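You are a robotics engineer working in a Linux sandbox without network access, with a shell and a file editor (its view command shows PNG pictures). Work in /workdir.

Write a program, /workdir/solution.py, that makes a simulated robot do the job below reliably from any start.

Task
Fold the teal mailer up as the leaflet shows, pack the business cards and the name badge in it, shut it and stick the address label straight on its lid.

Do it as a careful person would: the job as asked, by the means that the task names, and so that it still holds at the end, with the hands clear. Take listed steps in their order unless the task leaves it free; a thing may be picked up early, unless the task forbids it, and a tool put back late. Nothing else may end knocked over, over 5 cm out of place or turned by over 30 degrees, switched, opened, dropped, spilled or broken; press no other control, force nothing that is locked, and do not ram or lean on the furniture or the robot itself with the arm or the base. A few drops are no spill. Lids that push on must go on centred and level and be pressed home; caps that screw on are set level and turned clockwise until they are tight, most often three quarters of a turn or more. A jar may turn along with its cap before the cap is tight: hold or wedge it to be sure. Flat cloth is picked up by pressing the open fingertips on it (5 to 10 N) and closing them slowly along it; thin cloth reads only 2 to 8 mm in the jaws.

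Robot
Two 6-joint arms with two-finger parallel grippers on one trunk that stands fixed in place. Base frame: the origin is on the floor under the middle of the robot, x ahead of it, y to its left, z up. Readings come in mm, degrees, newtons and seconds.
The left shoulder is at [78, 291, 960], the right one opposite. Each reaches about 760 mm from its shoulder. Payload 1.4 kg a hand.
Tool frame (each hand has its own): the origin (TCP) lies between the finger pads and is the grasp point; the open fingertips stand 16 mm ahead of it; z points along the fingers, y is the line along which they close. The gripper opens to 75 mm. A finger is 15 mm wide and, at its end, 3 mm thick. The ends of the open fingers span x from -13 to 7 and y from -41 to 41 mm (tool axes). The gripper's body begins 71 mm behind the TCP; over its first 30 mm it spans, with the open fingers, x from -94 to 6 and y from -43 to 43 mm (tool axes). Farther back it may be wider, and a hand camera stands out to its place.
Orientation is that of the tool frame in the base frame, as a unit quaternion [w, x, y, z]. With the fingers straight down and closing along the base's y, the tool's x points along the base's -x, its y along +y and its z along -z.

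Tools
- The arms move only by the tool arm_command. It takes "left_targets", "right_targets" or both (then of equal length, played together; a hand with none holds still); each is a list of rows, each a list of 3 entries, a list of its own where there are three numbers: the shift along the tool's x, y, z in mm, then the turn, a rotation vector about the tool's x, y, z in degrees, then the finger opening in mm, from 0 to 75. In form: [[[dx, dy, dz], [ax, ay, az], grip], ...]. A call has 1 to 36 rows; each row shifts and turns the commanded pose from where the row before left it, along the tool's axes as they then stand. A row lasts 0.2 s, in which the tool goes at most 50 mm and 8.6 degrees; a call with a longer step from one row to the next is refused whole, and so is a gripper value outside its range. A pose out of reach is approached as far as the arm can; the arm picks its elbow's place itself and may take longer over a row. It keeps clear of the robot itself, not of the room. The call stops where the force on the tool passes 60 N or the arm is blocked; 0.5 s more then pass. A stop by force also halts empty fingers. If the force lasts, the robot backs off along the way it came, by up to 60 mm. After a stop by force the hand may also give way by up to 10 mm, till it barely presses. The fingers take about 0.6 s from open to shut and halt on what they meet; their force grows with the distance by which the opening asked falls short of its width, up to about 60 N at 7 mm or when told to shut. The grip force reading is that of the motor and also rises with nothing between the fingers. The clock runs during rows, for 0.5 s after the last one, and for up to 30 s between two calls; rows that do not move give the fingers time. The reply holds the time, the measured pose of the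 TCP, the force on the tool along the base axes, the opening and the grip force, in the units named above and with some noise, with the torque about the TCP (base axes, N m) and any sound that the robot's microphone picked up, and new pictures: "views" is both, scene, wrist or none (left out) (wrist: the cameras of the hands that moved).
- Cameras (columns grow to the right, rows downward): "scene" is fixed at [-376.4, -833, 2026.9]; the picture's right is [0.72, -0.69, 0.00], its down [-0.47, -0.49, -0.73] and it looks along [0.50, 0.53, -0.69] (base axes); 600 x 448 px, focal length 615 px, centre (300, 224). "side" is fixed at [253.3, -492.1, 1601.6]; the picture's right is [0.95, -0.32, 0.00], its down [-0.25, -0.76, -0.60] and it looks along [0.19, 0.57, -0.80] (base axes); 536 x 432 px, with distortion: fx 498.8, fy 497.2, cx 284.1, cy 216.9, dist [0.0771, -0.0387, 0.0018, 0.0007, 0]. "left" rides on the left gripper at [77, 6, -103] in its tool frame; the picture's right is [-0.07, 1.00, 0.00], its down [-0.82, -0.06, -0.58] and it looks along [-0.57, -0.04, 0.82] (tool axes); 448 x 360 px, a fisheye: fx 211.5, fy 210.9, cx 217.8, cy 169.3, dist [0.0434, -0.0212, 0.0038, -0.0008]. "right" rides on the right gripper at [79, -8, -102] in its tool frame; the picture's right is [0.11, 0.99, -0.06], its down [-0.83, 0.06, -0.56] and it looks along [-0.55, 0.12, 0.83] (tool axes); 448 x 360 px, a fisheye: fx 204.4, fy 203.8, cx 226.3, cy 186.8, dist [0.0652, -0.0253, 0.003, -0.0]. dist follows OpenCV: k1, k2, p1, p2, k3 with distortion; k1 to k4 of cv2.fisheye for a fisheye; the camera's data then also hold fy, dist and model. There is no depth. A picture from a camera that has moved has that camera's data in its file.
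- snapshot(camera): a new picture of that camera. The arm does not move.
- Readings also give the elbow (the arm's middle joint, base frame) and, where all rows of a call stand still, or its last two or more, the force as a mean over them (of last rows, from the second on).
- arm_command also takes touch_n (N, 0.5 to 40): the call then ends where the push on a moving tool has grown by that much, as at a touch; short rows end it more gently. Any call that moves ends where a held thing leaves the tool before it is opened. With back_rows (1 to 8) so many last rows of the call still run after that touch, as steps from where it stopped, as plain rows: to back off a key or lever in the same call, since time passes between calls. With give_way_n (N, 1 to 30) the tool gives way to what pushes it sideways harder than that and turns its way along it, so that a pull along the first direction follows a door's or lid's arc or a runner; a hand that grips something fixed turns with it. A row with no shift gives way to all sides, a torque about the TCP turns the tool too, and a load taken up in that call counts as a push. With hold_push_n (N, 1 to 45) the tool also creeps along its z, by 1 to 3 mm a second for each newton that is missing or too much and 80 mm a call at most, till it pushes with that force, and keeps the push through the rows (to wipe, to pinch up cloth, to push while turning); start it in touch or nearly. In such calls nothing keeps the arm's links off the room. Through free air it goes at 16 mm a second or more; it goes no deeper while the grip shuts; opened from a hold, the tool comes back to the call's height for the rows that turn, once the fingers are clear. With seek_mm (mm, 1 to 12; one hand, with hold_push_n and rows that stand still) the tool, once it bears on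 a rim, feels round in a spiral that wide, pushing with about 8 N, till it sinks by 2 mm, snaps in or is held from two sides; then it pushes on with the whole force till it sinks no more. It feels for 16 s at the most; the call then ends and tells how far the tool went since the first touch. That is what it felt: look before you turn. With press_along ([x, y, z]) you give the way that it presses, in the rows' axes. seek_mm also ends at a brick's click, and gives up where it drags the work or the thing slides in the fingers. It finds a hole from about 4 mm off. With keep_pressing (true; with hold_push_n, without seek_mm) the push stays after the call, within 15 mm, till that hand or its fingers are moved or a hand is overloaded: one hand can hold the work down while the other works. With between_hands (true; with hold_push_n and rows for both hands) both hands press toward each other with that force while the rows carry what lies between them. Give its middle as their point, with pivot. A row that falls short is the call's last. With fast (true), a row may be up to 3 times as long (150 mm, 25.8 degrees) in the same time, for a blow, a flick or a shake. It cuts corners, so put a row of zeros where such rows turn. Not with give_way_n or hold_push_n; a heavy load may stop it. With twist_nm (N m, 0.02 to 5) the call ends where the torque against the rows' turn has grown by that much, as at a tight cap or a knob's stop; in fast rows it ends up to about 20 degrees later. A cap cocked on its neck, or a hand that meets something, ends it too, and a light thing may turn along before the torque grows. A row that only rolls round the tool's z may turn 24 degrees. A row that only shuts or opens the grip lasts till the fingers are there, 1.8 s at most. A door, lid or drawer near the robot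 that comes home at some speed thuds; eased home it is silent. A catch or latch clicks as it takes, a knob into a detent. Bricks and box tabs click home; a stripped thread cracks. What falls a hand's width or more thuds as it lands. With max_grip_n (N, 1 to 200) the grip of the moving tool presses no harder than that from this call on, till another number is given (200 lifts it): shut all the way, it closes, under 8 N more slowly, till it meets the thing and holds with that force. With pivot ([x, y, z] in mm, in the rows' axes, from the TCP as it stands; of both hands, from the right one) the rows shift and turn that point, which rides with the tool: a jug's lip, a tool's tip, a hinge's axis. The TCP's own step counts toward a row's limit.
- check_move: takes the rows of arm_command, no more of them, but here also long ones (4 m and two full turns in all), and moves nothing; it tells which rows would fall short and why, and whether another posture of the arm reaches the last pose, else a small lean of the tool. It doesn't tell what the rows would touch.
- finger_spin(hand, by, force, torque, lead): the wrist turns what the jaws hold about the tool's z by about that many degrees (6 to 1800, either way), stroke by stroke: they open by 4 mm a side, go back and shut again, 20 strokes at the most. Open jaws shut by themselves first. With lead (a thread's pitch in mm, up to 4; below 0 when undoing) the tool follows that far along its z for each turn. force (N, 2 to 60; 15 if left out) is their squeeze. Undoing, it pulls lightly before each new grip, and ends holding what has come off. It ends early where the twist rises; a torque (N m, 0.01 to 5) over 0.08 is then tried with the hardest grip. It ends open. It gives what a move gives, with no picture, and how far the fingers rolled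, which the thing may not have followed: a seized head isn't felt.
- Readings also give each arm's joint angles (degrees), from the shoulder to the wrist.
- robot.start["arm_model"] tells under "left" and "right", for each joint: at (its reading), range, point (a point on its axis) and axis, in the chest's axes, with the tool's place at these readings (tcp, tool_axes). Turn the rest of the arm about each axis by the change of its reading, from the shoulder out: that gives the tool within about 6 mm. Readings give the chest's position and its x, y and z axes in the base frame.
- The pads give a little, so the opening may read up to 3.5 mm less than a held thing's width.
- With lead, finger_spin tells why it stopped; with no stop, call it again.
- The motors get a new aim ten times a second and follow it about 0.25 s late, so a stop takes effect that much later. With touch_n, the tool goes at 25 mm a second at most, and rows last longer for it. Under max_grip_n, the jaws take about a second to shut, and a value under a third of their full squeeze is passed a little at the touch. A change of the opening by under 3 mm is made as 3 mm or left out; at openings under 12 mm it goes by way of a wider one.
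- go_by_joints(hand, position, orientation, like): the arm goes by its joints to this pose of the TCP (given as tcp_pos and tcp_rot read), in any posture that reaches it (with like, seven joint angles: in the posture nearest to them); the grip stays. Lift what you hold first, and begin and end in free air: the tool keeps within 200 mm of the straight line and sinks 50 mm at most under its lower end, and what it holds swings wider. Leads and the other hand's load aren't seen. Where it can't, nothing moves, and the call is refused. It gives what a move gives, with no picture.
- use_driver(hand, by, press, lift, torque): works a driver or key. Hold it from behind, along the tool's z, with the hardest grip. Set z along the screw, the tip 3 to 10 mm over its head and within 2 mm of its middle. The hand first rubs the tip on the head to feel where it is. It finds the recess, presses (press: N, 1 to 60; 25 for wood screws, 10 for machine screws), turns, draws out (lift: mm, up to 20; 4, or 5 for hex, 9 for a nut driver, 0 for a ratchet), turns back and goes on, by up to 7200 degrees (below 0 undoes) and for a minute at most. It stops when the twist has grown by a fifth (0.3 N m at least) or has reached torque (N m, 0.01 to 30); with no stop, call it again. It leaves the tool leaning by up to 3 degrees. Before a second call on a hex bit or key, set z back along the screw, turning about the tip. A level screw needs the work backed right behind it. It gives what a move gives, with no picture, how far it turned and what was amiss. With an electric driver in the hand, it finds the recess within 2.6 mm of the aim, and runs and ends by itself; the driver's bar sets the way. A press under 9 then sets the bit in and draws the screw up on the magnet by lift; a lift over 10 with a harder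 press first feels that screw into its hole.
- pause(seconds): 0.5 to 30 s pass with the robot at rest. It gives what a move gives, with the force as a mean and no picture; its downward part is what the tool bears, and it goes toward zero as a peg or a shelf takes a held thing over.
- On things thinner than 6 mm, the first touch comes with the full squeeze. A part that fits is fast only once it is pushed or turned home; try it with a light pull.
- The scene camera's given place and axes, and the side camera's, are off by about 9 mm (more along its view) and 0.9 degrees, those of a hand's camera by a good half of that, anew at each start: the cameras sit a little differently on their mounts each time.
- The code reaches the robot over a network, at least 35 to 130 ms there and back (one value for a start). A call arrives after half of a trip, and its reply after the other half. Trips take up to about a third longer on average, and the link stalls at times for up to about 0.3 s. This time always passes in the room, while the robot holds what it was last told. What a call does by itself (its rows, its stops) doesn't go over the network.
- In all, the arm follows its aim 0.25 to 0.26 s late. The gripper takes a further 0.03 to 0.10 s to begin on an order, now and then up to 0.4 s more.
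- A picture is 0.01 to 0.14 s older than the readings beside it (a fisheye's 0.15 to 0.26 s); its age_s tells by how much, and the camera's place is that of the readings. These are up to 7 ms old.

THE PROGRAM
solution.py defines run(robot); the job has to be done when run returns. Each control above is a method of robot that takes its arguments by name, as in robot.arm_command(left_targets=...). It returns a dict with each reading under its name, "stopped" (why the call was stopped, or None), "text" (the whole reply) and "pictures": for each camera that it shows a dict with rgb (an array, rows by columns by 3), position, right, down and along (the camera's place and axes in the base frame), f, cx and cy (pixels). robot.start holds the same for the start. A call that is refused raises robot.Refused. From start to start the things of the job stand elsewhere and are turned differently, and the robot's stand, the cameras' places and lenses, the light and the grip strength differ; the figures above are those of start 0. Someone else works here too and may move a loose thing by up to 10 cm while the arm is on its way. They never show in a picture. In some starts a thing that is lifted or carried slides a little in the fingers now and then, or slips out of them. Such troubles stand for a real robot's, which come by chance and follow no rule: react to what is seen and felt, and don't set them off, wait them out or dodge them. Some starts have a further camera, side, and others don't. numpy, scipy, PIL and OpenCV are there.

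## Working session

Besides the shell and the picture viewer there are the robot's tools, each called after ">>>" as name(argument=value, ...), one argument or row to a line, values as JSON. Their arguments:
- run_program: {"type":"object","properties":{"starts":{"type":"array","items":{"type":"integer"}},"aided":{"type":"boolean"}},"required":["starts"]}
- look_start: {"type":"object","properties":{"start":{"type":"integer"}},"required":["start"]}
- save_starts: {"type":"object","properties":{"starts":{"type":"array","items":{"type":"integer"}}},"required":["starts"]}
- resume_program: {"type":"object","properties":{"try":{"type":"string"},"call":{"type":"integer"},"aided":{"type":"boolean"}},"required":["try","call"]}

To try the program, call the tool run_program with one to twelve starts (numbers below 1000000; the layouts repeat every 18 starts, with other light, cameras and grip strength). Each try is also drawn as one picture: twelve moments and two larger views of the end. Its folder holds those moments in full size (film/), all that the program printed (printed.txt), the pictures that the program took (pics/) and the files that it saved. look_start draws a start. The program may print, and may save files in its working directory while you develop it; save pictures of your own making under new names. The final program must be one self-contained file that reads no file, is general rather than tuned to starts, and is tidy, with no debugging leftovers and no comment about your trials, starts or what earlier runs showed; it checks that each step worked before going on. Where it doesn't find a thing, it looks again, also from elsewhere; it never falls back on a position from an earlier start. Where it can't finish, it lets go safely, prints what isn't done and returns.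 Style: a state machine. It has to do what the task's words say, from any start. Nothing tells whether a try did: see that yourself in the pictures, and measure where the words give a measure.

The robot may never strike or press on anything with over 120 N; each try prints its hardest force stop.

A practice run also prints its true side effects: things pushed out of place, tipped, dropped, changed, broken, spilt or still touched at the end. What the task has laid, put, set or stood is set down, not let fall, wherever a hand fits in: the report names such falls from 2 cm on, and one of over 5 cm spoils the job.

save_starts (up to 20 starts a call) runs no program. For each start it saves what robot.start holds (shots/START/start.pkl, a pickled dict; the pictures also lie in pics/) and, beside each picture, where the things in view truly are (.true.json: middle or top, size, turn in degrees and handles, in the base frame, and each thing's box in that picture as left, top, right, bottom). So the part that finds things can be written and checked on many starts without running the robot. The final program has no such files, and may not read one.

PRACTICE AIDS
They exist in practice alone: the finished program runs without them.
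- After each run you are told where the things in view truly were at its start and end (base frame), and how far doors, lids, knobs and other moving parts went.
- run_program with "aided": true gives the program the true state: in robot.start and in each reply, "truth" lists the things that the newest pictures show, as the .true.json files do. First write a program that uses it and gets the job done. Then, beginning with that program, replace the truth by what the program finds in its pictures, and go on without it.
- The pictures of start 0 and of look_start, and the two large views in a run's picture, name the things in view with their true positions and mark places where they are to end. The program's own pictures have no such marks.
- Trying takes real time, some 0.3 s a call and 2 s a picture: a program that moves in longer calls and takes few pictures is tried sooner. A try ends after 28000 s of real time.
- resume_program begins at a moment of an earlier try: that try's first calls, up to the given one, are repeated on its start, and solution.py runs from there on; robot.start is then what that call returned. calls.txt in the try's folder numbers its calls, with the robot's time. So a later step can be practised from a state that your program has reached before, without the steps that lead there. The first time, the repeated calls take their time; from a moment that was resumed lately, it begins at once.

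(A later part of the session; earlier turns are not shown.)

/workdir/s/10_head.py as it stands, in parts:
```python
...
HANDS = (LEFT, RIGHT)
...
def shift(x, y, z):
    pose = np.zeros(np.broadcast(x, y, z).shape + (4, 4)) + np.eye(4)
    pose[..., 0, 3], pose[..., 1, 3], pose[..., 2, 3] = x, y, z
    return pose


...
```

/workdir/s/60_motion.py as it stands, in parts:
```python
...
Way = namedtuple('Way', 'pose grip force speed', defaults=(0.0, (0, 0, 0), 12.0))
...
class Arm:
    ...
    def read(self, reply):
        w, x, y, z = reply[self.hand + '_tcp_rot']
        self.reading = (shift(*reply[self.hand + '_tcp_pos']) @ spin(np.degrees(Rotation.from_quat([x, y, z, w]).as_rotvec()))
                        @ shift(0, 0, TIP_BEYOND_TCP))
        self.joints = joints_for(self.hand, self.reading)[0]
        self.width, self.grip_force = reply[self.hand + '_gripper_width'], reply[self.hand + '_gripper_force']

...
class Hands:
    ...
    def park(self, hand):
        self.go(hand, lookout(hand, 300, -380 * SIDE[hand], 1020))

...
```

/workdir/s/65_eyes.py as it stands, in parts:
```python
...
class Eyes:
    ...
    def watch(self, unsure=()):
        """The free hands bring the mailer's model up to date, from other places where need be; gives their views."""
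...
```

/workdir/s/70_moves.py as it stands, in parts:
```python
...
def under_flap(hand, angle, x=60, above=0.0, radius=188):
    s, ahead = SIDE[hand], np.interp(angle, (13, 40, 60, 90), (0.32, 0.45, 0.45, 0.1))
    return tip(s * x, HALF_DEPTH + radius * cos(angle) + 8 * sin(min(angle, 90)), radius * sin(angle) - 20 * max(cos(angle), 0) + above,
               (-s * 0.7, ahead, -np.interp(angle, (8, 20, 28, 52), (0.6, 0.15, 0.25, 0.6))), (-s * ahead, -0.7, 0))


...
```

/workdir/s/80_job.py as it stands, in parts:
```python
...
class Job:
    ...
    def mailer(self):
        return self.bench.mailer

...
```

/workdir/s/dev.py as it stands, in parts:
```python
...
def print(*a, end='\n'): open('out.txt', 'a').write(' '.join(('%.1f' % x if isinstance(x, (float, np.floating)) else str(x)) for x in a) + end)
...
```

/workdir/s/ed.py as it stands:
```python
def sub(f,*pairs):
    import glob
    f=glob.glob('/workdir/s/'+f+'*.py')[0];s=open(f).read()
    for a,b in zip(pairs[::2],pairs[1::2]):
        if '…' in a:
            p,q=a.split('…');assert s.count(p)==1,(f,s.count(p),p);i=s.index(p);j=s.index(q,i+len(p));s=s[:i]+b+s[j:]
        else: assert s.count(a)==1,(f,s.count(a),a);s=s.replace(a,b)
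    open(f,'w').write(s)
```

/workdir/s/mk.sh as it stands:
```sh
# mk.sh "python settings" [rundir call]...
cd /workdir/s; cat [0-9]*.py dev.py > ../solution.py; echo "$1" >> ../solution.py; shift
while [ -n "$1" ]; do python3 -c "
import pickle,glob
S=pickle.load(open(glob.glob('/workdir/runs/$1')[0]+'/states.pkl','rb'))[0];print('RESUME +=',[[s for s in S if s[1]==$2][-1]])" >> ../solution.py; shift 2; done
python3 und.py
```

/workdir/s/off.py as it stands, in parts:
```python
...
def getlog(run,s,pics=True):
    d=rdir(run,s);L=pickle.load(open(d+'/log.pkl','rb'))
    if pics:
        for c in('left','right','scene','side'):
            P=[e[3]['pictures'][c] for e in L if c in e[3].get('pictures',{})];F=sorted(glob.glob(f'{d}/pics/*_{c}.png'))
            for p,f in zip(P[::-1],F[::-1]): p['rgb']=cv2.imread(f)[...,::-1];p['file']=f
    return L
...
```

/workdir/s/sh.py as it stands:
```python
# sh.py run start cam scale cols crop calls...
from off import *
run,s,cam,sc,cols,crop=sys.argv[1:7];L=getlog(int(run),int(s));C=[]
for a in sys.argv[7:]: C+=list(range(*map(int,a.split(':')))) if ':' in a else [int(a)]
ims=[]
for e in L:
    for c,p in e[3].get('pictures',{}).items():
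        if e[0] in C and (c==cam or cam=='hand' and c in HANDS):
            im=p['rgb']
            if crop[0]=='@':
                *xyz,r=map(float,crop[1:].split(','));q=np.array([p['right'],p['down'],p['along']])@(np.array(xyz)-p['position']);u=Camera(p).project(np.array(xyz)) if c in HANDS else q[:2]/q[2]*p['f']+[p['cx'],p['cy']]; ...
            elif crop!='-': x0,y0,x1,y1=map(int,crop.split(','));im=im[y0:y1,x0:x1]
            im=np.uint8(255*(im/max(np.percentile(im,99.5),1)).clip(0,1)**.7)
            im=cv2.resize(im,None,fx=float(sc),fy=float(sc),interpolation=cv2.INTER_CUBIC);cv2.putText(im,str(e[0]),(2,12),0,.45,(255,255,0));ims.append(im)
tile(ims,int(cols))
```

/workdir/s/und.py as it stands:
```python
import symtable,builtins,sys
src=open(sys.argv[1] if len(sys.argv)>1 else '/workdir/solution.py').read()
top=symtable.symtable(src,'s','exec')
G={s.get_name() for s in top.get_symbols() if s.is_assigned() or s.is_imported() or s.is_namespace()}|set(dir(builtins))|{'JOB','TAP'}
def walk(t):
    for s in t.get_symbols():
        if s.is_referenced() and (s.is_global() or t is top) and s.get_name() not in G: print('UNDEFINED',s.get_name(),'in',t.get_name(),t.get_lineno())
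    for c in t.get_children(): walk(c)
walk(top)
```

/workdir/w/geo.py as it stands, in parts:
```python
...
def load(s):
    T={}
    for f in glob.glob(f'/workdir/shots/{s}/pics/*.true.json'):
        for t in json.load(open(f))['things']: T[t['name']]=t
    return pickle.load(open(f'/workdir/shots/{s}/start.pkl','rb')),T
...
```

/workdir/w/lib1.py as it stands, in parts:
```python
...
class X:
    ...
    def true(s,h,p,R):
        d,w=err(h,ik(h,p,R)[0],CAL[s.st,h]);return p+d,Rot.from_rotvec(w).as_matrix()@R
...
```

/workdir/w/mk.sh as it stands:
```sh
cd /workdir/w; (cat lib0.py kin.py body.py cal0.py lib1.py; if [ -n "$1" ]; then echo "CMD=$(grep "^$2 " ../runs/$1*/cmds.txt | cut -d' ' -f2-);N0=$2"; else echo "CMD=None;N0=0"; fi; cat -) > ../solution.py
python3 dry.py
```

>>> run_program(
  starts=[4,6,8,9,11,13],
  aided=true,
)

```text
start 4: the program ran to its end; ended at 1730 s after 718 calls; force stops 0; side effects: none; picture: runs/127_start4/film.png
truly, at the start (base frame, mm): teal mailer middle [520.0, 123.0, 744.0], turned 138.0 degrees; business cards middle [620.0, -277.0, 753.0], turned 52.0 degrees; teal mailer inside top [518.0, 120.0, 745.0], turned 138.0 degrees; name badge middle [436.0, -241.0, 751.0], turned -79.0 degrees; address label middle [640.0, 306.0, 818.0], turned -50.0 degrees; teal mailer right back ear middle [374.0, 143.0, 744.0], turned to 0.0 degrees (shut 90.0, open 0.0); teal mailer right lid wing middle [323.0, 73.0, 744.0], turned to 0.0 degrees (shut 90.0, open 0.0); teal mailer right inner wall middle [377.0, 251.0, 744.0], turned to 0.0 degrees (shut 90.0, open 0.0); teal mailer right wall top middle [400.0, 230.0, 744.0], turned to 0.0 degrees (shut 90.0, open 0.0); teal mailer right outer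 wall middle [423.0, 210.0, 744.0], turned to 0.0 degrees (shut 90.0, open 0.0); teal mailer lid middle [409.0, -1.0, 744.0], turned to -0.0 degrees (shut 90.0, open 0.0); teal mailer back wall middle [464.0, 60.0, 744.0], turned to -0.0 degrees (shut 90.0, open 0.0); teal mailer tuck flap middle [356.0, -61.0, 744.0], turned to -0.0 degrees (shut 90.0, open 0.0); teal mailer right front ear middle [483.0, 266.0, 744.0], turned to -0.0 degrees (shut 90.0, open 0.0); name slat middle [517.0, -468.0, 760.0], turned -83.0 degrees; teal mailer front wall middle [576.0, 186.0, 744.0], turned to 0.0 degrees (shut 90.0, open 0.0)
truly, at the end (base frame, mm): teal mailer middle [475.0, 75.0, 744.0], turned -90.0 degrees; business cards middle [480.0, 43.0, 755.0], turned 0.0 degrees; teal mailer inside top [479.0, 75.0, 745.0], turned -90.0 degrees; name badge middle [488.0, 118.0, 753.0], turned -1.0 degrees; address label middle [468.0, 62.0, 801.0], turned -91.0 degrees; teal mailer left wall top middle [474.0, 174.0, 802.0], turned to 96.0 degrees (shut 90.0, open 0.0); teal mailer lid middle [475.0, 75.0, 800.0], turned to 91.4 degrees (shut 90.0, open 0.0); teal mailer left lid wing middle [474.0, 163.0, 779.0], turned to 102.6 degrees (shut 90.0, open 0.0); teal mailer left outer wall middle [474.0, 176.0, 773.0], turned to 89.6 degrees (shut 90.0, open 0.0); teal mailer left inner wall middle [474.0, 171.0, 773.0], turned to 83.6 degrees (shut 90.0, open 0.0); teal mailer left back ear middle [505.0, 174.0, 771.0], turned to 89.5 degrees (shut 90.0, open 0.0); teal mailer front wall middle [420.0, 75.0, 773.0], turned to 89.5 degrees (shut 90.0, open 0.0); teal mailer tuck flap middle [422.0, 75.0, 772.0], turned to 88.1 degrees (shut 90.0, open 0.0); teal mailer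 left front ear middle [443.0, 173.0, 772.0], turned to 89.5 degrees (shut 90.0, open 0.0); teal mailer right wall top middle [476.0, -24.0, 802.0], turned to 95.7 degrees (shut 90.0, open 0.0); teal mailer right lid wing middle [476.0, -13.0, 779.0], turned to 103.0 degrees (shut 90.0, open 0.0)
truly, parts that move: teal mailer right back ear turns from 90 (shut) to 0 (open) degrees: 0 at the start, -22.2 to 154.9 on the way, 89.5 at the end; teal mailer right lid wing turns from 90 (shut) to 0 (open) degrees: 0 at the start, -5.1 to 172 on the way, 103 at the end; teal mailer right inner wall turns from 90 (shut) to 0 (open) degrees: 0 at the start, 0 to 103.5 on the way, 83.5 at the end; teal mailer right wall top turns from 90 (shut) to 0 (open) degrees: 0 at the start, -0.1 to 103 on the way, 95.7 at the end; teal mailer right outer wall turns from 90 (shut) to 0 (open) degrees: 0 at the start, 0 to 90.5 on the way, 89.6 at the end; teal mailer lid turns from 90 (shut) to 0 (open) degrees: -0 at the start, -14.6 to 91.4 on the way, 91.4 at the end; teal mailer back wall turns from 90 (shut) to 0 (open) degrees: -0 at the start, -0.1 to 149.7 on the way, 90.8 at the end; teal mailer tuck flap turns from 90 (shut) to 0 (open) degrees: -0 at the start, -0.1 to 113.9 on the way, 88.1 at the end

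start 6: the program ran to its end; ended at 1355 s after 565 calls; force stops 0; side effects: none; picture: runs/127_start6/film.png
truly, at the start (base frame, mm): teal mailer middle [439.0, -60.0, 758.0], turned -130.0 degrees; business cards middle [591.0, -393.0, 766.0], turned -166.0 degrees; teal mailer inside top [442.0, -62.0, 759.0], turned -130.0 degrees; name badge middle [403.0, -350.0, 765.0], turned 94.0 degrees; address label middle [585.0, 241.0, 832.0], turned -94.0 degrees; teal mailer front wall middle [375.0, -5.0, 758.0], turned to 0.0 degrees (shut 90.0, open 0.0); teal mailer right inner wall middle [315.0, -206.0, 758.0], turned to 0.0 degrees (shut 90.0, open 0.0); teal mailer right wall top middle [335.0, -183.0, 758.0], turned to 0.0 degrees (shut 90.0, open 0.0); teal mailer right front ear middle [297.0, -100.0, 758.0], turned to -0.0 degrees (shut 90.0, open 0.0); teal mailer right outer wall middle [355.0, -159.0, 758.0], turned to 0.0 degrees (shut 90.0, open 0.0); teal mailer right back ear middle [423.0, -206.0, 758.0], turned to 0.0 degrees (shut 90.0, open 0.0); teal mailer left front ear middle [455.0, 87.0, 758.0], turned to -0.0 degrees (shut 90.0, open 0.0); teal mailer right lid wing middle [494.0, -255.0, 758.0], turned to 0.0 degrees (shut 90.0, open 0.0); teal mailer left outer wall middle [523.0, 40.0, 758.0], turned to 0.0 degrees (shut 90.0, open 0.0); teal mailer back wall middle [503.0, -114.0, 758.0], turned to -0.0 degrees (shut 90.0, open 0.0); teal mailer left wall top middle [543.0, 64.0, 758.0], turned to 0.0 degrees (shut 90.0, open 0.0)
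truly, at the end (base frame, mm): teal mailer middle [473.0, -77.0, 758.0], turned -94.0 degrees; business cards middle [472.0, -115.0, 768.0], turned 178.0 degrees; teal mailer inside top [477.0, -77.0, 759.0], turned -94.0 degrees; name badge middle [492.0, -40.0, 767.0], turned 176.0 degrees; address label middle [467.0, -88.0, 815.0], turned -94.0 degrees; teal mailer right wall top middle [467.0, -176.0, 815.0], turned to 95.4 degrees (shut 90.0, open 0.0); teal mailer lid middle [473.0, -77.0, 814.0], turned to 91.3 degrees (shut 90.0, open 0.0); teal mailer left wall top middle [479.0, 22.0, 815.0], turned to 95.6 degrees (shut 90.0, open 0.0); teal mailer right lid wing middle [467.0, -164.0, 792.0], turned to 103.0 degrees (shut 90.0, open 0.0); teal mailer right inner wall middle [467.0, -173.0, 787.0], turned to 83.9 degrees (shut 90.0, open 0.0); teal mailer right outer wall middle [467.0, -178.0, 787.0], turned to 89.6 degrees (shut 90.0, open 0.0); teal mailer left lid wing middle [478.0, 11.0, 792.0], turned to 103.0 degrees (shut 90.0, open 0.0); teal mailer right back ear middle [497.0, -177.0, 785.0], turned to 89.5 degrees (shut 90.0, open 0.0); teal mailer back wall middle [527.0, -80.0, 787.0], turned to 90.9 degrees (shut 90.0, open 0.0); teal mailer left inner wall middle [479.0, 19.0, 787.0], turned to 83.6 degrees (shut 90.0, open 0.0); teal mailer right front ear middle [436.0, -173.0, 785.0], turned to 89.5 degrees (shut 90.0, open 0.0)
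truly, parts that move: teal mailer front wall turns from 90 (shut) to 0 (open) degrees: 0 at the start, 0 to 146.8 on the way, 89.5 at the end; teal mailer right inner wall turns from 90 (shut) to 0 (open) degrees: 0 at the start, 0 to 105.4 on the way, 83.9 at the end; teal mailer right wall top turns from 90 (shut) to 0 (open) degrees: 0 at the start, 0 to 103.1 on the way, 95.4 at the end; teal mailer right front ear turns from 90 (shut) to 0 (open) degrees: -0 at the start, -21.5 to 150.9 on the way, 89.5 at the end; teal mailer right outer wall turns from 90 (shut) to 0 (open) degrees: 0 at the start, 0 to 90.5 on the way, 89.6 at the end; teal mailer right back ear turns from 90 (shut) to 0 (open) degrees: 0 at the start, -25.1 to 154.3 on the way, 89.5 at the end; teal mailer left front ear turns from 90 (shut) to 0 (open) degrees: -0 at the start, -21.5 to 143.5 on the way, 89.5 at the end; teal mailer right lid wing turns from 90 (shut) to 0 (open) degrees: 0 at the start, -1.5 to 172 on the way, 103 at the end

start 8: the program ran to its end; ended at 1557 s after 623 calls; force stops 0; side effects: none; picture: runs/127_start8/film.png
truly, at the start (base frame, mm): teal mailer middle [408.0, 144.0, 758.0], turned -35.0 degrees; business cards middle [542.0, -74.0, 765.0], turned 25.0 degrees; teal mailer inside top [410.0, 148.0, 759.0], turned -35.0 degrees; name badge middle [529.0, -214.0, 765.0], turned -134.0 degrees; address label middle [547.0, 438.0, 832.0], turned -69.0 degrees; teal mailer left front ear middle [260.0, 147.0, 758.0], turned to -0.0 degrees (shut 90.0, open 0.0); teal mailer left outer wall middle [302.0, 219.0, 758.0], turned to 0.0 degrees (shut 90.0, open 0.0); teal mailer left wall top middle [276.0, 237.0, 758.0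], turned to 0.0 degrees (shut 90.0, open 0.0); teal mailer left inner wall middle [251.0, 255.0, 758.0], turned to 0.0 degrees (shut 90.0, open 0.0); teal mailer left back ear middle [355.0, 282.0, 758.0], turned to 0.0 degrees (shut 90.0, open 0.0); teal mailer front wall middle [360.0, 76.0, 758.0], turned to 0.0 degrees (shut 90.0, open 0.0); name slat middle [489.0, -407.0, 774.0], turned -77.0 degrees; teal mailer back wall middle [456.0, 213.0, 758.0], turned to -0.0 degrees (shut 90.0, open 0.0); name slat middle [527.0, -398.0, 774.0], turned -77.0 degrees; teal mailer left lid wing middle [411.0, 348.0, 758.0], turned to 0.0 degrees (shut 90.0, open 0.0); name slat middle [565.0, -390.0, 774.0], turned -77.0 degrees
truly, at the end (base frame, mm): teal mailer middle [475.0, 49.0, 758.0], turned -90.0 degrees; business cards middle [485.0, 15.0, 767.0], turned -1.0 degrees; teal mailer inside top [479.0, 49.0, 759.0], turned -90.0 degrees; name badge middle [491.0, 88.0, 767.0], turned 179.0 degrees; address label middle [475.0, 36.0, 815.0], turned -92.0 degrees; teal mailer lid middle [476.0, 49.0, 814.0], turned to 91.5 degrees (shut 90.0, open 0.0); teal mailer left wall top middle [476.0, 148.0, 815.0], turned to 96.5 degrees (shut 90.0, open 0.0); teal mailer right wall top middle [475.0, -50.0, 815.0], turned to 95.7 degrees (shut 90.0, open 0.0); teal mailer right lid wing middle [474.0, -39.0, 792.0], turned to 102.9 degrees (shut 90.0, open 0.0); teal mailer tuck flap middle [422.0, 49.0, 785.0], turned to 88.1 degrees (shut 90.0, open 0.0); teal mailer front wall middle [420.0, 50.0, 786.0], turned to 89.4 degrees (shut 90.0, open 0.0); teal mailer left lid wing middle [476.0, 137.0, 792.0], turned to 102.9 degrees (shut 90.0, open 0.0); teal mailer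 right inner wall middle [475.0, -47.0, 787.0], turned to 83.6 degrees (shut 90.0, open 0.0); teal mailer back wall middle [530.0, 49.0, 787.0], turned to 90.7 degrees (shut 90.0, open 0.0); teal mailer left outer wall middle [476.0, 150.0, 787.0], turned to 89.6 degrees (shut 90.0, open 0.0); teal mailer left inner wall middle [476.0, 145.0, 787.0], turned to 83.4 degrees (shut 90.0, open 0.0)
truly, parts that move: teal mailer left front ear turns from 90 (shut) to 0 (open) degrees: -0 at the start, -20.6 to 149.8 on the way, 89.5 at the end; teal mailer left outer wall turns from 90 (shut) to 0 (open) degrees: 0 at the start, 0 to 90.5 on the way, 89.6 at the end; teal mailer left wall top turns from 90 (shut) to 0 (open) degrees: 0 at the start, -0.2 to 103 on the way, 96.5 at the end; teal mailer left inner wall turns from 90 (shut) to 0 (open) degrees: 0 at the start, 0 to 103.8 on the way, 83.4 at the end; teal mailer left back ear turns from 90 (shut) to 0 (open) degrees: 0 at the start, -24.3 to 153.5 on the way, 89.5 at the end; teal mailer front wall turns from 90 (shut) to 0 (open) degrees: 0 at the start, 0 to 146.5 on the way, 89.4 at the end; teal mailer back wall turns from 90 (shut) to 0 (open) degrees: -0 at the start, -0.1 to 150.4 on the way, 90.7 at the end; teal mailer left lid wing turns from 90 (shut) to 0 (open) degrees: 0 at the start, 0 to 172 on the way, 102.9 at the end

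start 9: the program ran to its end; ended at 1597 s after 680 calls; force stops 0; side effects: none; picture: runs/127_start9/film.png
truly, at the start (base frame, mm): teal mailer middle [445.0, 104.0, 743.0], turned -92.0 degrees; business cards middle [576.0, -151.0, 751.0], turned 20.0 degrees; teal mailer inside top [449.0, 104.0, 744.0], turned -92.0 degrees; name badge middle [704.0, -105.0, 750.0], turned -92.0 degrees; address label middle [589.0, 427.0, 818.0], turned -109.0 degrees; teal mailer front wall middle [361.0, 108.0, 743.0], turned to 0.0 degrees (shut 90.0, open 0.0); teal mailer left front ear middle [367.0, 230.0, 743.0], turned to -0.0 degrees (shut 90.0, open 0.0); teal mailer left outer wall middle [450.0, 234.0, 743.0], turned to 0.0 degrees (shut 90.0, open 0.0); teal mailer right front ear middle [358.0, -15.0, 743.0], turned to -0.0 degrees (shut 90.0, open 0.0); teal mailer left wall top middle [451.0, 266.0, 743.0], turned to 0.0 degrees (shut 90.0, open 0.0); teal mailer left inner wall middle [452.0, 296.0, 743.0], turned to 0.0 degrees (shut 90.0, open 0.0); name slat middle [558.0, -371.0, 758.0], turned -78.0 degrees; teal mailer right outer wall middle [440.0, -25.0, 743.0], turned to 0.0 degrees (shut 90.0, open 0.0); teal mailer back wall middle [529.0, 101.0, 743.0], turned to -0.0 degrees (shut 90.0, open 0.0); teal mailer left back ear middle [532.0, 224.0, 743.0], turned to 0.0 degrees (shut 90.0, open 0.0); teal mailer right wall top middle [439.0, -57.0, 743.0], turned to 0.0 degrees (shut 90.0, open 0.0)
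truly, at the end (base frame, mm): teal mailer middle [473.0, 118.0, 743.0], turned -91.0 degrees; business cards middle [482.0, 81.0, 753.0], turned 0.0 degrees; teal mailer inside top [477.0, 118.0, 744.0], turned -91.0 degrees; name badge middle [483.0, 158.0, 752.0], turned -179.0 degrees; address label middle [468.0, 106.0, 800.0], turned -90.0 degrees; teal mailer lid middle [473.0, 118.0, 799.0], turned to 91.4 degrees (shut 90.0, open 0.0); teal mailer left wall top middle [475.0, 217.0, 801.0], turned to 86.0 degrees (shut 90.0, open 0.0); teal mailer left lid wing middle [474.0, 205.0, 778.0], turned to 102.9 degrees (shut 90.0, open 0.0); teal mailer front wall middle [418.0, 119.0, 772.0], turned to 89.5 degrees (shut 90.0, open 0.0); teal mailer tuck flap middle [420.0, 119.0, 771.0], turned to 88.2 degrees (shut 90.0, open 0.0); teal mailer left inner wall middle [475.0, 214.0, 773.0], turned to 93.9 degrees (shut 90.0, open 0.0); teal mailer left outer wall middle [475.0, 219.0, 772.0], turned to 89.6 degrees (shut 90.0, open 0.0); teal mailer left front ear middle [444.0, 217.0, 771.0], turned to 89.5 degrees (shut 90.0, open 0.0); teal mailer left back ear middle [505.0, 216.0, 770.0], turned to 89.5 degrees (shut 90.0, open 0.0); teal mailer right wall top middle [471.0, 19.0, 801.0], turned to 95.2 degrees (shut 90.0, open 0.0); teal mailer right front ear middle [440.0, 20.0, 771.0], turned to 89.5 degrees (shut 90.0, open 0.0)
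truly, parts that move: teal mailer front wall turns from 90 (shut) to 0 (open) degrees: 0 at the start, 0 to 145.3 on the way, 89.5 at the end; teal mailer left front ear turns from 90 (shut) to 0 (open) degrees: -0 at the start, -17.2 to 150.2 on the way, 89.5 at the end; teal mailer left outer wall turns from 90 (shut) to 0 (open) degrees: 0 at the start, -0.1 to 90.5 on the way, 89.6 at the end; teal mailer right front ear turns from 90 (shut) to 0 (open) degrees: -0 at the start, -17.2 to 149.2 on the way, 89.5 at the end; teal mailer left wall top turns from 90 (shut) to 0 (open) degrees: 0 at the start, -0.1 to 103 on the way, 86 at the end; teal mailer left inner wall turns from 90 (shut) to 0 (open) degrees: 0 at the start, -0.1 to 105.4 on the way, 93.9 at the end; teal mailer right outer wall turns from 90 (shut) to 0 (open) degrees: 0 at the start, -0.3 to 90.5 on the way, 89.6 at the end; teal mailer back wall turns from 90 (shut) to 0 (open) degrees: -0 at the start, -0 to 146.5 on the way, 90.8 at the end

start 11: the program ran to its end; ended at 1401 s after 572 calls; force stops 0; side effects: none; picture: runs/127_start11/film.png
truly, at the start (base frame, mm): teal mailer middle [403.0, 37.0, 756.0], turned -106.0 degrees; business cards middle [391.0, -313.0, 764.0], turned -107.0 degrees; teal mailer inside top [407.0, 36.0, 757.0], turned -106.0 degrees; name badge middle [592.0, -224.0, 763.0], turned -152.0 degrees; address label middle [528.0, 324.0, 831.0], turned -118.0 degrees; teal mailer right inner wall middle [351.0, -148.0, 756.0], turned to 0.0 degrees (shut 90.0, open 0.0); teal mailer right wall top middle [359.0, -119.0, 756.0], turned to 0.0 degrees (shut 90.0, open 0.0); teal mailer right outer wall middle [368.0,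 -89.0, 756.0], turned to 0.0 degrees (shut 90.0, open 0.0); teal mailer right back ear middle [449.0, -104.0, 756.0], turned to 0.0 degrees (shut 90.0, open 0.0); teal mailer right front ear middle [290.0, -59.0, 756.0], turned to -0.0 degrees (shut 90.0, open 0.0); teal mailer left front ear middle [357.0, 177.0, 756.0], turned to -0.0 degrees (shut 90.0, open 0.0); teal mailer front wall middle [322.0, 59.0, 756.0], turned to 0.0 degrees (shut 90.0, open 0.0); teal mailer left outer wall middle [438.0, 162.0, 756.0], turned to 0.0 degrees (shut 90.0, open 0.0); teal mailer left wall top middle [446.0, 192.0, 756.0], turned to 0.0 degrees (shut 90.0, open 0.0); teal mailer right lid wing middle [534.0, -119.0, 756.0], turned to 0.0 degrees (shut 90.0, open 0.0); teal mailer left inner wall middle [455.0, 222.0, 756.0], turned to 0.0 degrees (shut 90.0, open 0.0)
truly, at the end (base frame, mm): teal mailer middle [446.0, 56.0, 756.0], turned -83.0 degrees; business cards middle [454.0, 23.0, 766.0], turned -175.0 degrees; teal mailer inside top [450.0, 56.0, 757.0], turned -83.0 degrees; name badge middle [453.0, 96.0, 765.0], turned -173.0 degrees; address label middle [444.0, 40.0, 814.0], turned -81.0 degrees; teal mailer left wall top middle [434.0, 154.0, 814.0], turned to 95.3 degrees (shut 90.0, open 0.0); teal mailer lid middle [446.0, 56.0, 812.0], turned to 91.5 degrees (shut 90.0, open 0.0); teal mailer left lid wing middle [435.0, 143.0, 791.0], turned to 103.0 degrees (shut 90.0, open 0.0); teal mailer right wall top middle [457.0, -43.0, 814.0], turned to 95.6 degrees (shut 90.0, open 0.0); teal mailer left back ear middle [464.0, 157.0, 784.0], turned to 89.5 degrees (shut 90.0, open 0.0); teal mailer left inner wall middle [434.0, 151.0, 786.0], turned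 to 84.4 degrees (shut 90.0, open 0.0); teal mailer left outer wall middle [434.0, 156.0, 786.0], turned to 89.6 degrees (shut 90.0, open 0.0); teal mailer right lid wing middle [456.0, -32.0, 791.0], turned to 102.3 degrees (shut 90.0, open 0.0); teal mailer front wall middle [391.0, 49.0, 785.0], turned to 89.6 degrees (shut 90.0, open 0.0); teal mailer tuck flap middle [393.0, 49.0, 784.0], turned to 88.0 degrees (shut 90.0, open 0.0); teal mailer left front ear middle [403.0, 150.0, 784.0], turned to 89.5 degrees (shut 90.0, open 0.0)
truly, parts that move: teal mailer right inner wall turns from 90 (shut) to 0 (open) degrees: 0 at the start, 0 to 105.6 on the way, 83.7 at the end; teal mailer right wall top turns from 90 (shut) to 0 (open) degrees: 0 at the start, 0 to 102.9 on the way, 95.6 at the end; teal mailer right outer wall turns from 90 (shut) to 0 (open) degrees: 0 at the start, 0 to 90.5 on the way, 89.6 at the end; teal mailer right back ear turns from 90 (shut) to 0 (open) degrees: 0 at the start, -21.9 to 157.7 on the way, 89.5 at the end; teal mailer right front ear turns from 90 (shut) to 0 (open) degrees: -0 at the start, -17.9 to 150.9 on the way, 89.5 at the end; teal mailer left front ear turns from 90 (shut) to 0 (open) degrees: -0 at the start, -17.9 to 156.4 on the way, 89.5 at the end; teal mailer front wall turns from 90 (shut) to 0 (open) degrees: 0 at the start, 0 to 145.5 on the way, 89.6 at the end; teal mailer left outer wall turns from 90 (shut) to 0 (open) degrees: 0 at the start, 0 to 90.5 on the way, 89.6 at the end

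start 13: the program ran to its end; ended at 1789 s after 747 calls; force stops 0; side effects: none; picture: runs/127_start13/film.png
truly, at the start (base frame, mm): teal mailer middle [425.0, 39.0, 751.0], turned 134.0 degrees; business cards middle [621.0, -413.0, 759.0], turned 14.0 degrees; teal mailer inside top [422.0, 36.0, 752.0], turned 134.0 degrees; name badge middle [422.0, -337.0, 758.0], turned -51.0 degrees; address label middle [456.0, 261.0, 825.0], turned -99.0 degrees; name slat middle [386.0, -547.0, 766.0], turned -88.0 degrees; name slat middle [420.0, -529.0, 766.0], turned -88.0 degrees; name slat middle [456.0, -544.0, 766.0], turned -88.0 degrees; teal mailer right inner wall middle [292.0, 178.0, 751.0], turned to 0.0 degrees (shut 90.0, open 0.0); label feeder middle [500.0, 254.0, 788.0], turned -99.0 degrees; slat holder middle [474.0, -543.0, 757.0], turned -88.0 degrees; name slat middle [491.0, -543.0, 766.0], turned -88.0 degrees; teal mailer right front ear middle [400.0, 185.0, 751.0], turned to -0.0 degrees (shut 90.0, open 0.0); teal mailer right wall top middle [314.0, 156.0, 751.0], turned to 0.0 degrees (shut 90.0, open 0.0); teal mailer right outer wall middle [335.0, 133.0, 751.0], turned to 0.0 degrees (shut 90.0, open 0.0); name slat middle [527.0, -541.0, 766.0], turned -88.0 degrees
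truly, at the end (base frame, mm): teal mailer middle [469.0, -56.0, 751.0], turned -97.0 degrees; business cards middle [474.0, -90.0, 761.0], turned -6.0 degrees; teal mailer inside top [473.0, -57.0, 752.0], turned -97.0 degrees; name badge middle [492.0, -19.0, 760.0], turned -7.0 degrees; address label middle [465.0, -68.0, 808.0], turned -96.0 degrees; teal mailer left wall top middle [481.0, 42.0, 809.0], turned to 95.3 degrees (shut 90.0, open 0.0); teal mailer lid middle [469.0, -56.0, 807.0], turned to 91.4 degrees (shut 90.0, open 0.0); teal mailer right wall top middle [457.0, -154.0, 809.0], turned to 92.0 degrees (shut 90.0, open 0.0); teal mailer left lid wing middle [479.0, 31.0, 786.0], turned to 103.0 degrees (shut 90.0, open 0.0); teal mailer left inner wall middle [481.0, 39.0, 780.0], turned to 84.6 degrees (shut 90.0, open 0.0); teal mailer left outer wall middle [481.0, 44.0, 780.0], turned to 89.6 degrees (shut 90.0, open 0.0); teal mailer left front ear middle [450.0, 45.0, 779.0], turned to 89.5 degrees (shut 90.0, open 0.0); teal mailer right lid wing middle [458.0, -143.0, 786.0], turned to 103.0 degrees (shut 90.0, open 0.0); teal mailer left back ear middle [511.0, 38.0, 778.0], turned to 89.5 degrees (shut 90.0, open 0.0); teal mailer right inner wall middle [457.0, -152.0, 780.0], turned to 87.5 degrees (shut 90.0, open 0.0); teal mailer back wall middle [523.0, -63.0, 780.0], turned to 90.8 degrees (shut 90.0, open 0.0)
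truly, parts that move: teal mailer right inner wall turns from 90 (shut) to 0 (open) degrees: 0 at the start, 0 to 106.1 on the way, 87.5 at the end; teal mailer right front ear turns from 90 (shut) to 0 (open) degrees: -0 at the start, -8.9 to 168.6 on the way, 89.5 at the end; teal mailer right wall top turns from 90 (shut) to 0 (open) degrees: 0 at the start, -0.1 to 102.5 on the way, 92 at the end; teal mailer right outer wall turns from 90 (shut) to 0 (open) degrees: 0 at the start, -0.2 to 90.5 on the way, 89.6 at the end; teal mailer left lid wing turns from 90 (shut) to 0 (open) degrees: 0 at the start, 0 to 172 on the way, 103 at the end; teal mailer tuck flap turns from 90 (shut) to 0 (open) degrees: -0 at the start, -4.2 to 113.9 on the way, 88.1 at the end; teal mailer front wall turns from 90 (shut) to 0 (open) degrees: 0 at the start, -0.1 to 146.7 on the way, 89.6 at the end; teal mailer right back ear turns from 90 (shut) to 0 (open) degrees: 0 at the start, -27.3 to 159.7 on the way, 89.5 at the end
```

```bash
cd /workdir/s; cat > e.sh <<'E'
# events only: setbacks, notes, sounds, label figures, repeated states
for d in $(ls -d /workdir/runs/$1_start$2* | sort -V); do echo -n "== $(basename $d): "
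awk '/^#/{ if (NF==3) {c[$3]++; if (!($3 in o)) {o[$3]=++n; nm[n]=$3}; at=$1} ; next} /^ *(T|site|leans|easiest|\.[0-9]|label|~.*address)/{next} /^ *M /{ if ($0 !~ /\?0\.(0[5-9]|[1-9])/) next} /heard: (click,? ?)+$/{next} {sub(/^ +/,""); printf "%s%s|", ($0 ~ /^[a-z_]+:/ ? at " " : ""), $0} END{for(i=1;i<=n;i++) printf " %s%d", substr(nm[i], index(nm[i],"_")+1, 3), c[nm[i]]; print ""}' $d/out.txt | sed 's/forearm leant on something, up to/leant/g' | cut -c1-${3:-900}; done
E
sh e.sh 127
```

```text
== 127_start4: grasp 33.9 36.1 4.7|aside name badge [ 470.  -305.   760.7] 6.2 54.5|#293 fold_back: the business cards moved|#309 fold_back: the business cards moved|grasp 56.8 60.0 6.1|aside business cards [ 485.  -230.   762.7] 48.3 18.5|~#345 business cards [ 487 -236  753] 10 0|!#352 the left leant 5 N: |rake 0.2 [ 487.6 -240.   762.8] -170.3 -57.0|~#382 business cards [ 543 -224  753] 11 0|grasp 56.9 59.8 10.9|aside business cards [ 605.  -275.   762.7] 11.8 50.7|grasp 56.7 59.8 10.4|grasp 34.1 35.6 8.2|held 1 0.92 [3.3 4.1 1.9] [ 2.5 -0.6  2.7]|askew -0.6 [11.6 -6.4 59.9]| sur1 out4 fro2 bac8 ear3 sid4 pac5 win3 fla2 shu2 lab2 lab1 lab1 ins1
== 127_start6: grasp 55.6 58.6 5.4|aside business cards [ 515.  -440.   776.1] 1.8 57.0|!#213 the left leant 5 N: |grasp 32.8 33.7 5.2|aside name badge [ 380.  -410.   774.1] 4.9 53.7|grasp 55.7 58.6 4.8|grasp 32.9 34.1 2.7|held 1 0.92 [-0.4 -2.8  1.5] [ 0.4 -1.  -2. ]|askew 0.0 [ 9.6 -4.4 60.2]| sur1 out3 fro2 bac3 ear3 sid4 pac5 win3 fla2 shu2 lab2 lab1 lab1 ins1
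== 127_start8: grasp 49.8 52.8 5.3|aside business cards [ 410. -245.  777.] 18.0 39.5|!#268 the left leant 6 N: |grasp 49.6 52.4 10.8|grasp 34.8 36.5 4.8|aside name badge [ 440. -245.  775.] 9.6 55.7|grasp 34.8 35.7 5.1|held 1 0.89 [-3.3  1.1  0.9] [ 3.1 -1.7  1.4]|askew -1.6 [10.1 -0.8 60.7]| sur1 out3 fro2 bac5 ear3 sid4 pac6 win3 fla2 shu2 lab2 lab1 lab1 ins1
== 127_start9: grasp 48.7 51.7 10.2|aside business cards [ 485.  -230.   760.4] 10.4 47.0|rake 35.6 [ 699.8 -113.   758.4] 7.6 -107.0|~#238 name badge [ 600 -120  750] -93 0|rake 4.3 [ 595.5 -125.8  758.4] -4.0 -57.0|~#243 name badge [ 538 -115  750] -95 0|grasp 33.3 36.7 5.8|aside name badge [ 560.  -560.   758.4] 14.6 42.8|!#321 left hand out of reach, approached as far as the arm can: row 4 (row 4: the arm would meet the robot's body; s|#299 fold_ears: a pose was out of reach|grasp 48.7 51.7 10.4|grasp 33.8 36.7 5.0|held 1 0.91 [ 2.5 -1.3  1.6] [ 2.  -1.3  1.2]|askew 1.0 [ 9.9 -4.  60.2]| sur1 out4 fro2 bac3 ear4 sid4 pac5 win3 fla2 shu2 lab2 lab1 lab1 ins1
== 127_start11: grasp 34.3 36.7 4.9|aside name badge [ 515.  -320.   771.9] 6.2 51.5|!#217 the left leant 4 N: |grasp 52.5 55.6 9.6|aside business cards [ 515.  -215.   773.9] 11.4 48.9|grasp 52.2 55.6 10.2|!#386 stop row 10 (right hand): the held thing left the tool|#373 pack: the business cards slipped|grasp 52.4 55.6 9.9|grasp 34.2 36.5 5.3|held 1 0.92 [2.8 1.6 2.4] [ 1.6 -1.4 -0.3]|askew 2.5 [12.  -2.8 60.7]| sur1 out3 fro2 bac3 ear3 sid4 pac6 win3 fla2 shu2 lab2 lab1 lab1 ins1
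== 127_start13: ~#166 name badge [ 426 -347  758] -57 0|~#167 name badge [ 429 -358  758] -63 0|grasp 32.2 34.2 5.2|aside name badge [ 350.  -395.   767.4] 10.7 43.6|!#242 right hand out of reach, approached as far as the arm can: row 3 (row 3: the arm would meet the robot's body; |#233 lay_out_blank: a pose was out of reach|!#316 the left leant 6 N: |!#317 the left leant 5 N: |#454 fold_sides: the left hand does not hold what it should|!#521 left hand out of reach, approached as far as the arm can: row 2 (row 2: the arm would meet the robot's body; s|#507 fold_sides: a pose was out of reach|~#554 leaflet [ 779 -733  883] -97 0|grasp 49.2 52.1 6.0|grasp 32.0 33.8 4.7|held 1 0.91 [-2.9 -5.1  2.4] [ 1.5 -1.7 -3.1]|askew 1.7 [11.1 -2.3 60.7]| sur1 out7 fro2 bac3 ear4 sid7 pac5 win3 fla2 shu2 lab2 lab1 lab1 ins1
```

```bash
cd /workdir/s && cat > /tmp/a.py <<'E'
exec(open('offd.py').read())
L=getlog(127,13)
print({tuple(t['centre']) for e in L for t in e[3].get('truth',[]) if t['name']=='leaflet'})
for run,s,n in ((124,11,317),(127,13,242),(127,13,521),(127,9,321)):
  for e in getlog(run,s):
    if e[0]==n: print([(k,v) for k,v in e[3].items() if 'leant' in k or 'reach' in k], e[3]['left_joint angles'],e[3]['right_joint angles'],e[3]['left_tcp_pos'],e[3]['right_tcp_pos'])
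E
python3 /tmp/a.py; python3 sh.py 124 11 scene 3 2 @420,30,870,260 314 318
```

```text
{(821.0, 34.0, 883.0), (779.0, -733.0, 883.0)}
[('the left forearm leant on something, up to 4 N', '')] [33.2, 30.9, 0.0, 126.5, -13.5, 66.0, -51.4] [13.5, 23.7, 0.0, 97.8, 30.7, 46.8, 32.6] [395.3, 37.0, 773.4] [434.8, -75.5, 949.4]
[('right hand out of reach, approached as far as the arm can', "row 3 (row 3: the arm would meet the robot's body; short by 5.0 mm and 1.0 degrees)")] [38.0, 38.2, 0.0, 111.3, 4.0, 61.9, -40.7] [55.9, 15.5, 0.0, 146.1, -7.8, 91.7, -39.0] [369.0, -8.6, 761.8] [255.1, -69.8, 770.9]
[('left hand out of reach, approached as far as the arm can', "row 2 (row 2: the arm would meet the robot's body; short by 5.0 mm and 2.0 degrees)")] [49.2, 22.6, 0.0, 133.0, 1.1, 131.0, 43.5] [13.1, 6.2, 0.0, 121.8, 46.9, 54.5, -78.1] [344.4, 102.7, 791.8] [328.4, -174.0, 884.9]
[('left hand out of reach, approached as far as the arm can', "row 4 (row 4: the arm would meet the robot's body; short by 7.0 mm and 0.0 degrees)")] [-51.5, 30.6, 0.0, 137.5, 6.9, 39.2, -32.5] [57.3, 52.1, 0.0, 78.4, 14.7, 71.4, -25.3] [301.1, 420.0, 760.0] [331.1, 187.7, 791.3]
```

View /workdir/w/a.png

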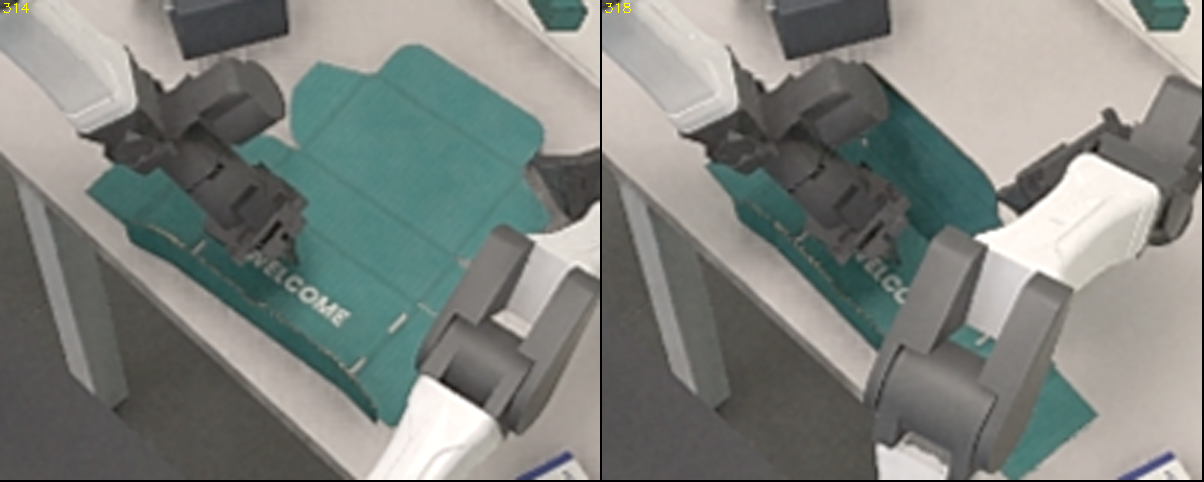

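```bash
cd /workdir/s && cat > /tmp/e.py <<'E'
from ed import sub
sub('70', "for a in (28, 40, 52, 70, 86, 102)", "for a in (28, 40, 52, 70, 90)", "for a in (80, 60, 38)] + [Way(under_flap(hand, 38, 135))], folds={'back': 46}", "for a in (75, 55, 35)] + [Way(under_flap(hand, 35, 135))], folds={'back': 41}")
E
PYTHONPATH=. python3 /tmp/e.py; ls ../runs/127_start11/film | tail -4; python3 -c "
import cv2
im=cv2.imread('/workdir/runs/127_start11/film.png');print(im.shape);h=im.shape[0];cv2.imwrite('/workdir/w/a.png',im[int(h*0.55):])"
```

```text
08_845s.png
09_989s.png
10_1220s.png
11_1401s.png
(1000, 1280, 3)
```

View /workdir/w/a.png

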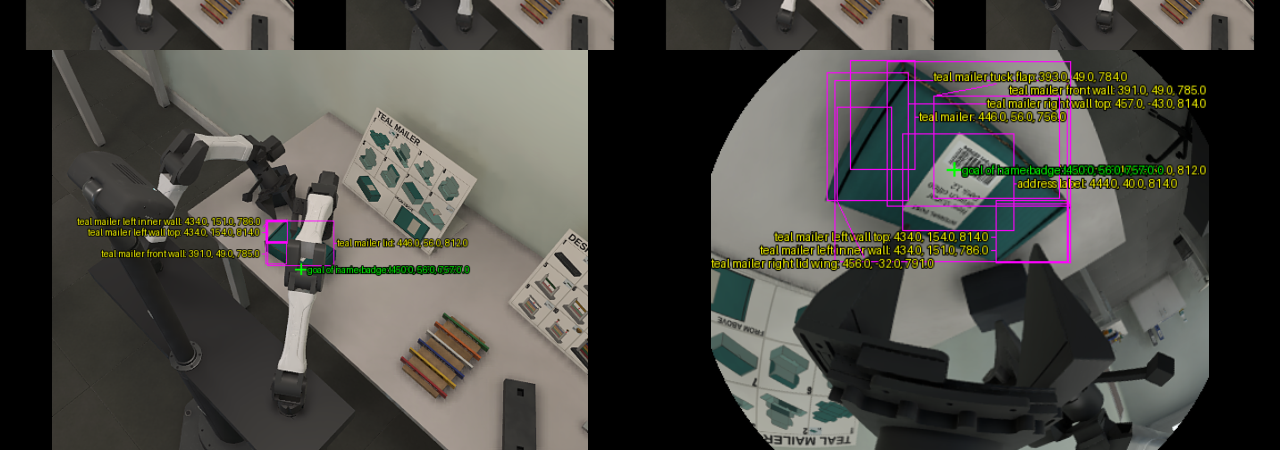

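```bash
cd /workdir/s && cat > /tmp/e.py <<'E'
from ed import sub
sub('80', """        self.eyes.watch(['lid'])
        if self.mailer['lid'] < 80:""", """        self.eyes.watch(['lid'])
        for hand in HANDS:
            self.hands.park(hand)
        if self.mailer['lid'] < 80:""")
E
PYTHONPATH=. python3 /tmp/e.py; ls ../shots | wc -l; ls ../shots/900001 ../shots/900001/pics; cat > /tmp/a.py <<'E'
import cv2,json,glob,numpy as np
T=[]
for s in range(900001,900019):
    d=f'/workdir/shots/{s}/pics/'; f=glob.glob(d+'*scene.png')[0]; im=cv2.imread(f); J=json.load(open(f.replace('.png','.true.json')))
    J=J if isinstance(J,list) else J.get('things',J)
    best=None
    for t in J:
        if t['name']=='leaflet':
            k=[k for k in t if 'box' in k][0]; l,tp,r,b=map(int,t[k]); c=im[max(tp,0):b,max(l,0):r].astype(int)
            sc=((c[...,1]-c[...,2])>12).mean()
            if best is None or sc>best[0]: best=(sc,c)
    T.append(cv2.resize(np.uint8(best[1]),(260,250),interpolation=cv2.INTER_CUBIC))
cv2.imwrite('/workdir/w/a.png',np.vstack([np.hstack(T[i:i+6]) for i in (0,6,12)]))
E
python3 /tmp/a.py
```

```text
38
../shots/900001:
pics
start.pkl

../shots/900001/pics:
000_left.json
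000_left.png
000_left.true.json
000_right.json
000_right.png
000_right.true.json
000_scene.json
000_scene.png
000_scene.true.json
000_side.json
000_side.png
000_side.true.jsonTraceback (most recent call last):
  File "/tmp/a.py", line 12, in <module>
    T.append(cv2.resize(np.uint8(best[1]),(260,250),interpolation=cv2.INTER_CUBIC))
                                 ~~~~^^^
TypeError: 'NoneType' object is not subscriptable
```

```bash
cd /workdir/s && grep -n -A3 "watch(\['lid'\])" 80_job.py; cat > /tmp/a.py <<'E'
import cv2,json,glob,numpy as np,pickle
T=[]
for s in range(900001,900019):
    c=pickle.load(open(f'/workdir/shots/{s}/start.pkl','rb'))['pictures']['scene']; im=np.ascontiguousarray(c['rgb'][...,::-1])
    p=np.array([800,0,883])-c['position']; u=int(c['cx']+c['f']*(p@c['right'])/(p@c['along'])); v=int(c['cy']+c['f']*(p@c['down'])/(p@c['along']))
    T.append(cv2.resize(cv2.getRectSubPix(im,(190,170),(u,v)),(304,272),interpolation=cv2.INTER_CUBIC))
cv2.imwrite('/workdir/w/a.png',np.vstack([np.hstack(T[i:i+6]) for i in (0,6,12)]))
E
python3 /tmp/a.py && echo ok
```

```text
459:        self.eyes.watch(['lid'])
460-        for hand in HANDS:
461-            self.hands.park(hand)
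462-        if self.mailer['lid'] < 80:
ok
```

View /workdir/w/a.png

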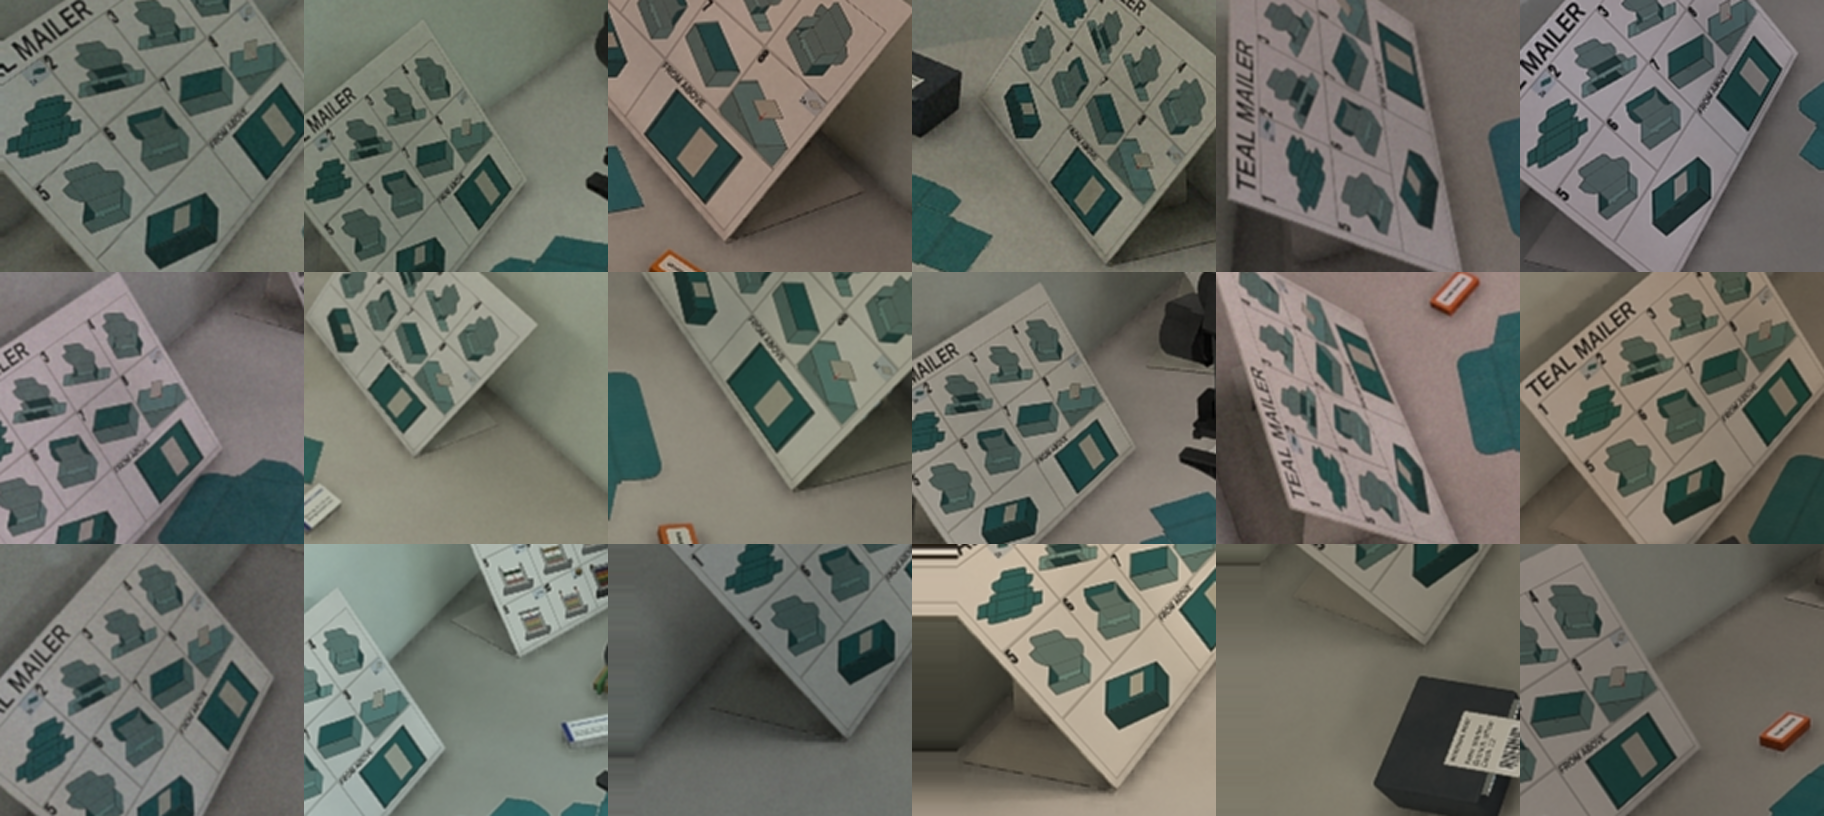

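```bash
cd /workdir/s && cat > /tmp/e.py <<'E'
from ed import sub
sub('80', "LABEL_SEATS = shift(15, 0,", "LABEL_SEATS = shift(20, 0,")
E
PYTHONPATH=. python3 /tmp/e.py; sh mk.sh "VERBOSE=0"
```

```text
(no output)
```

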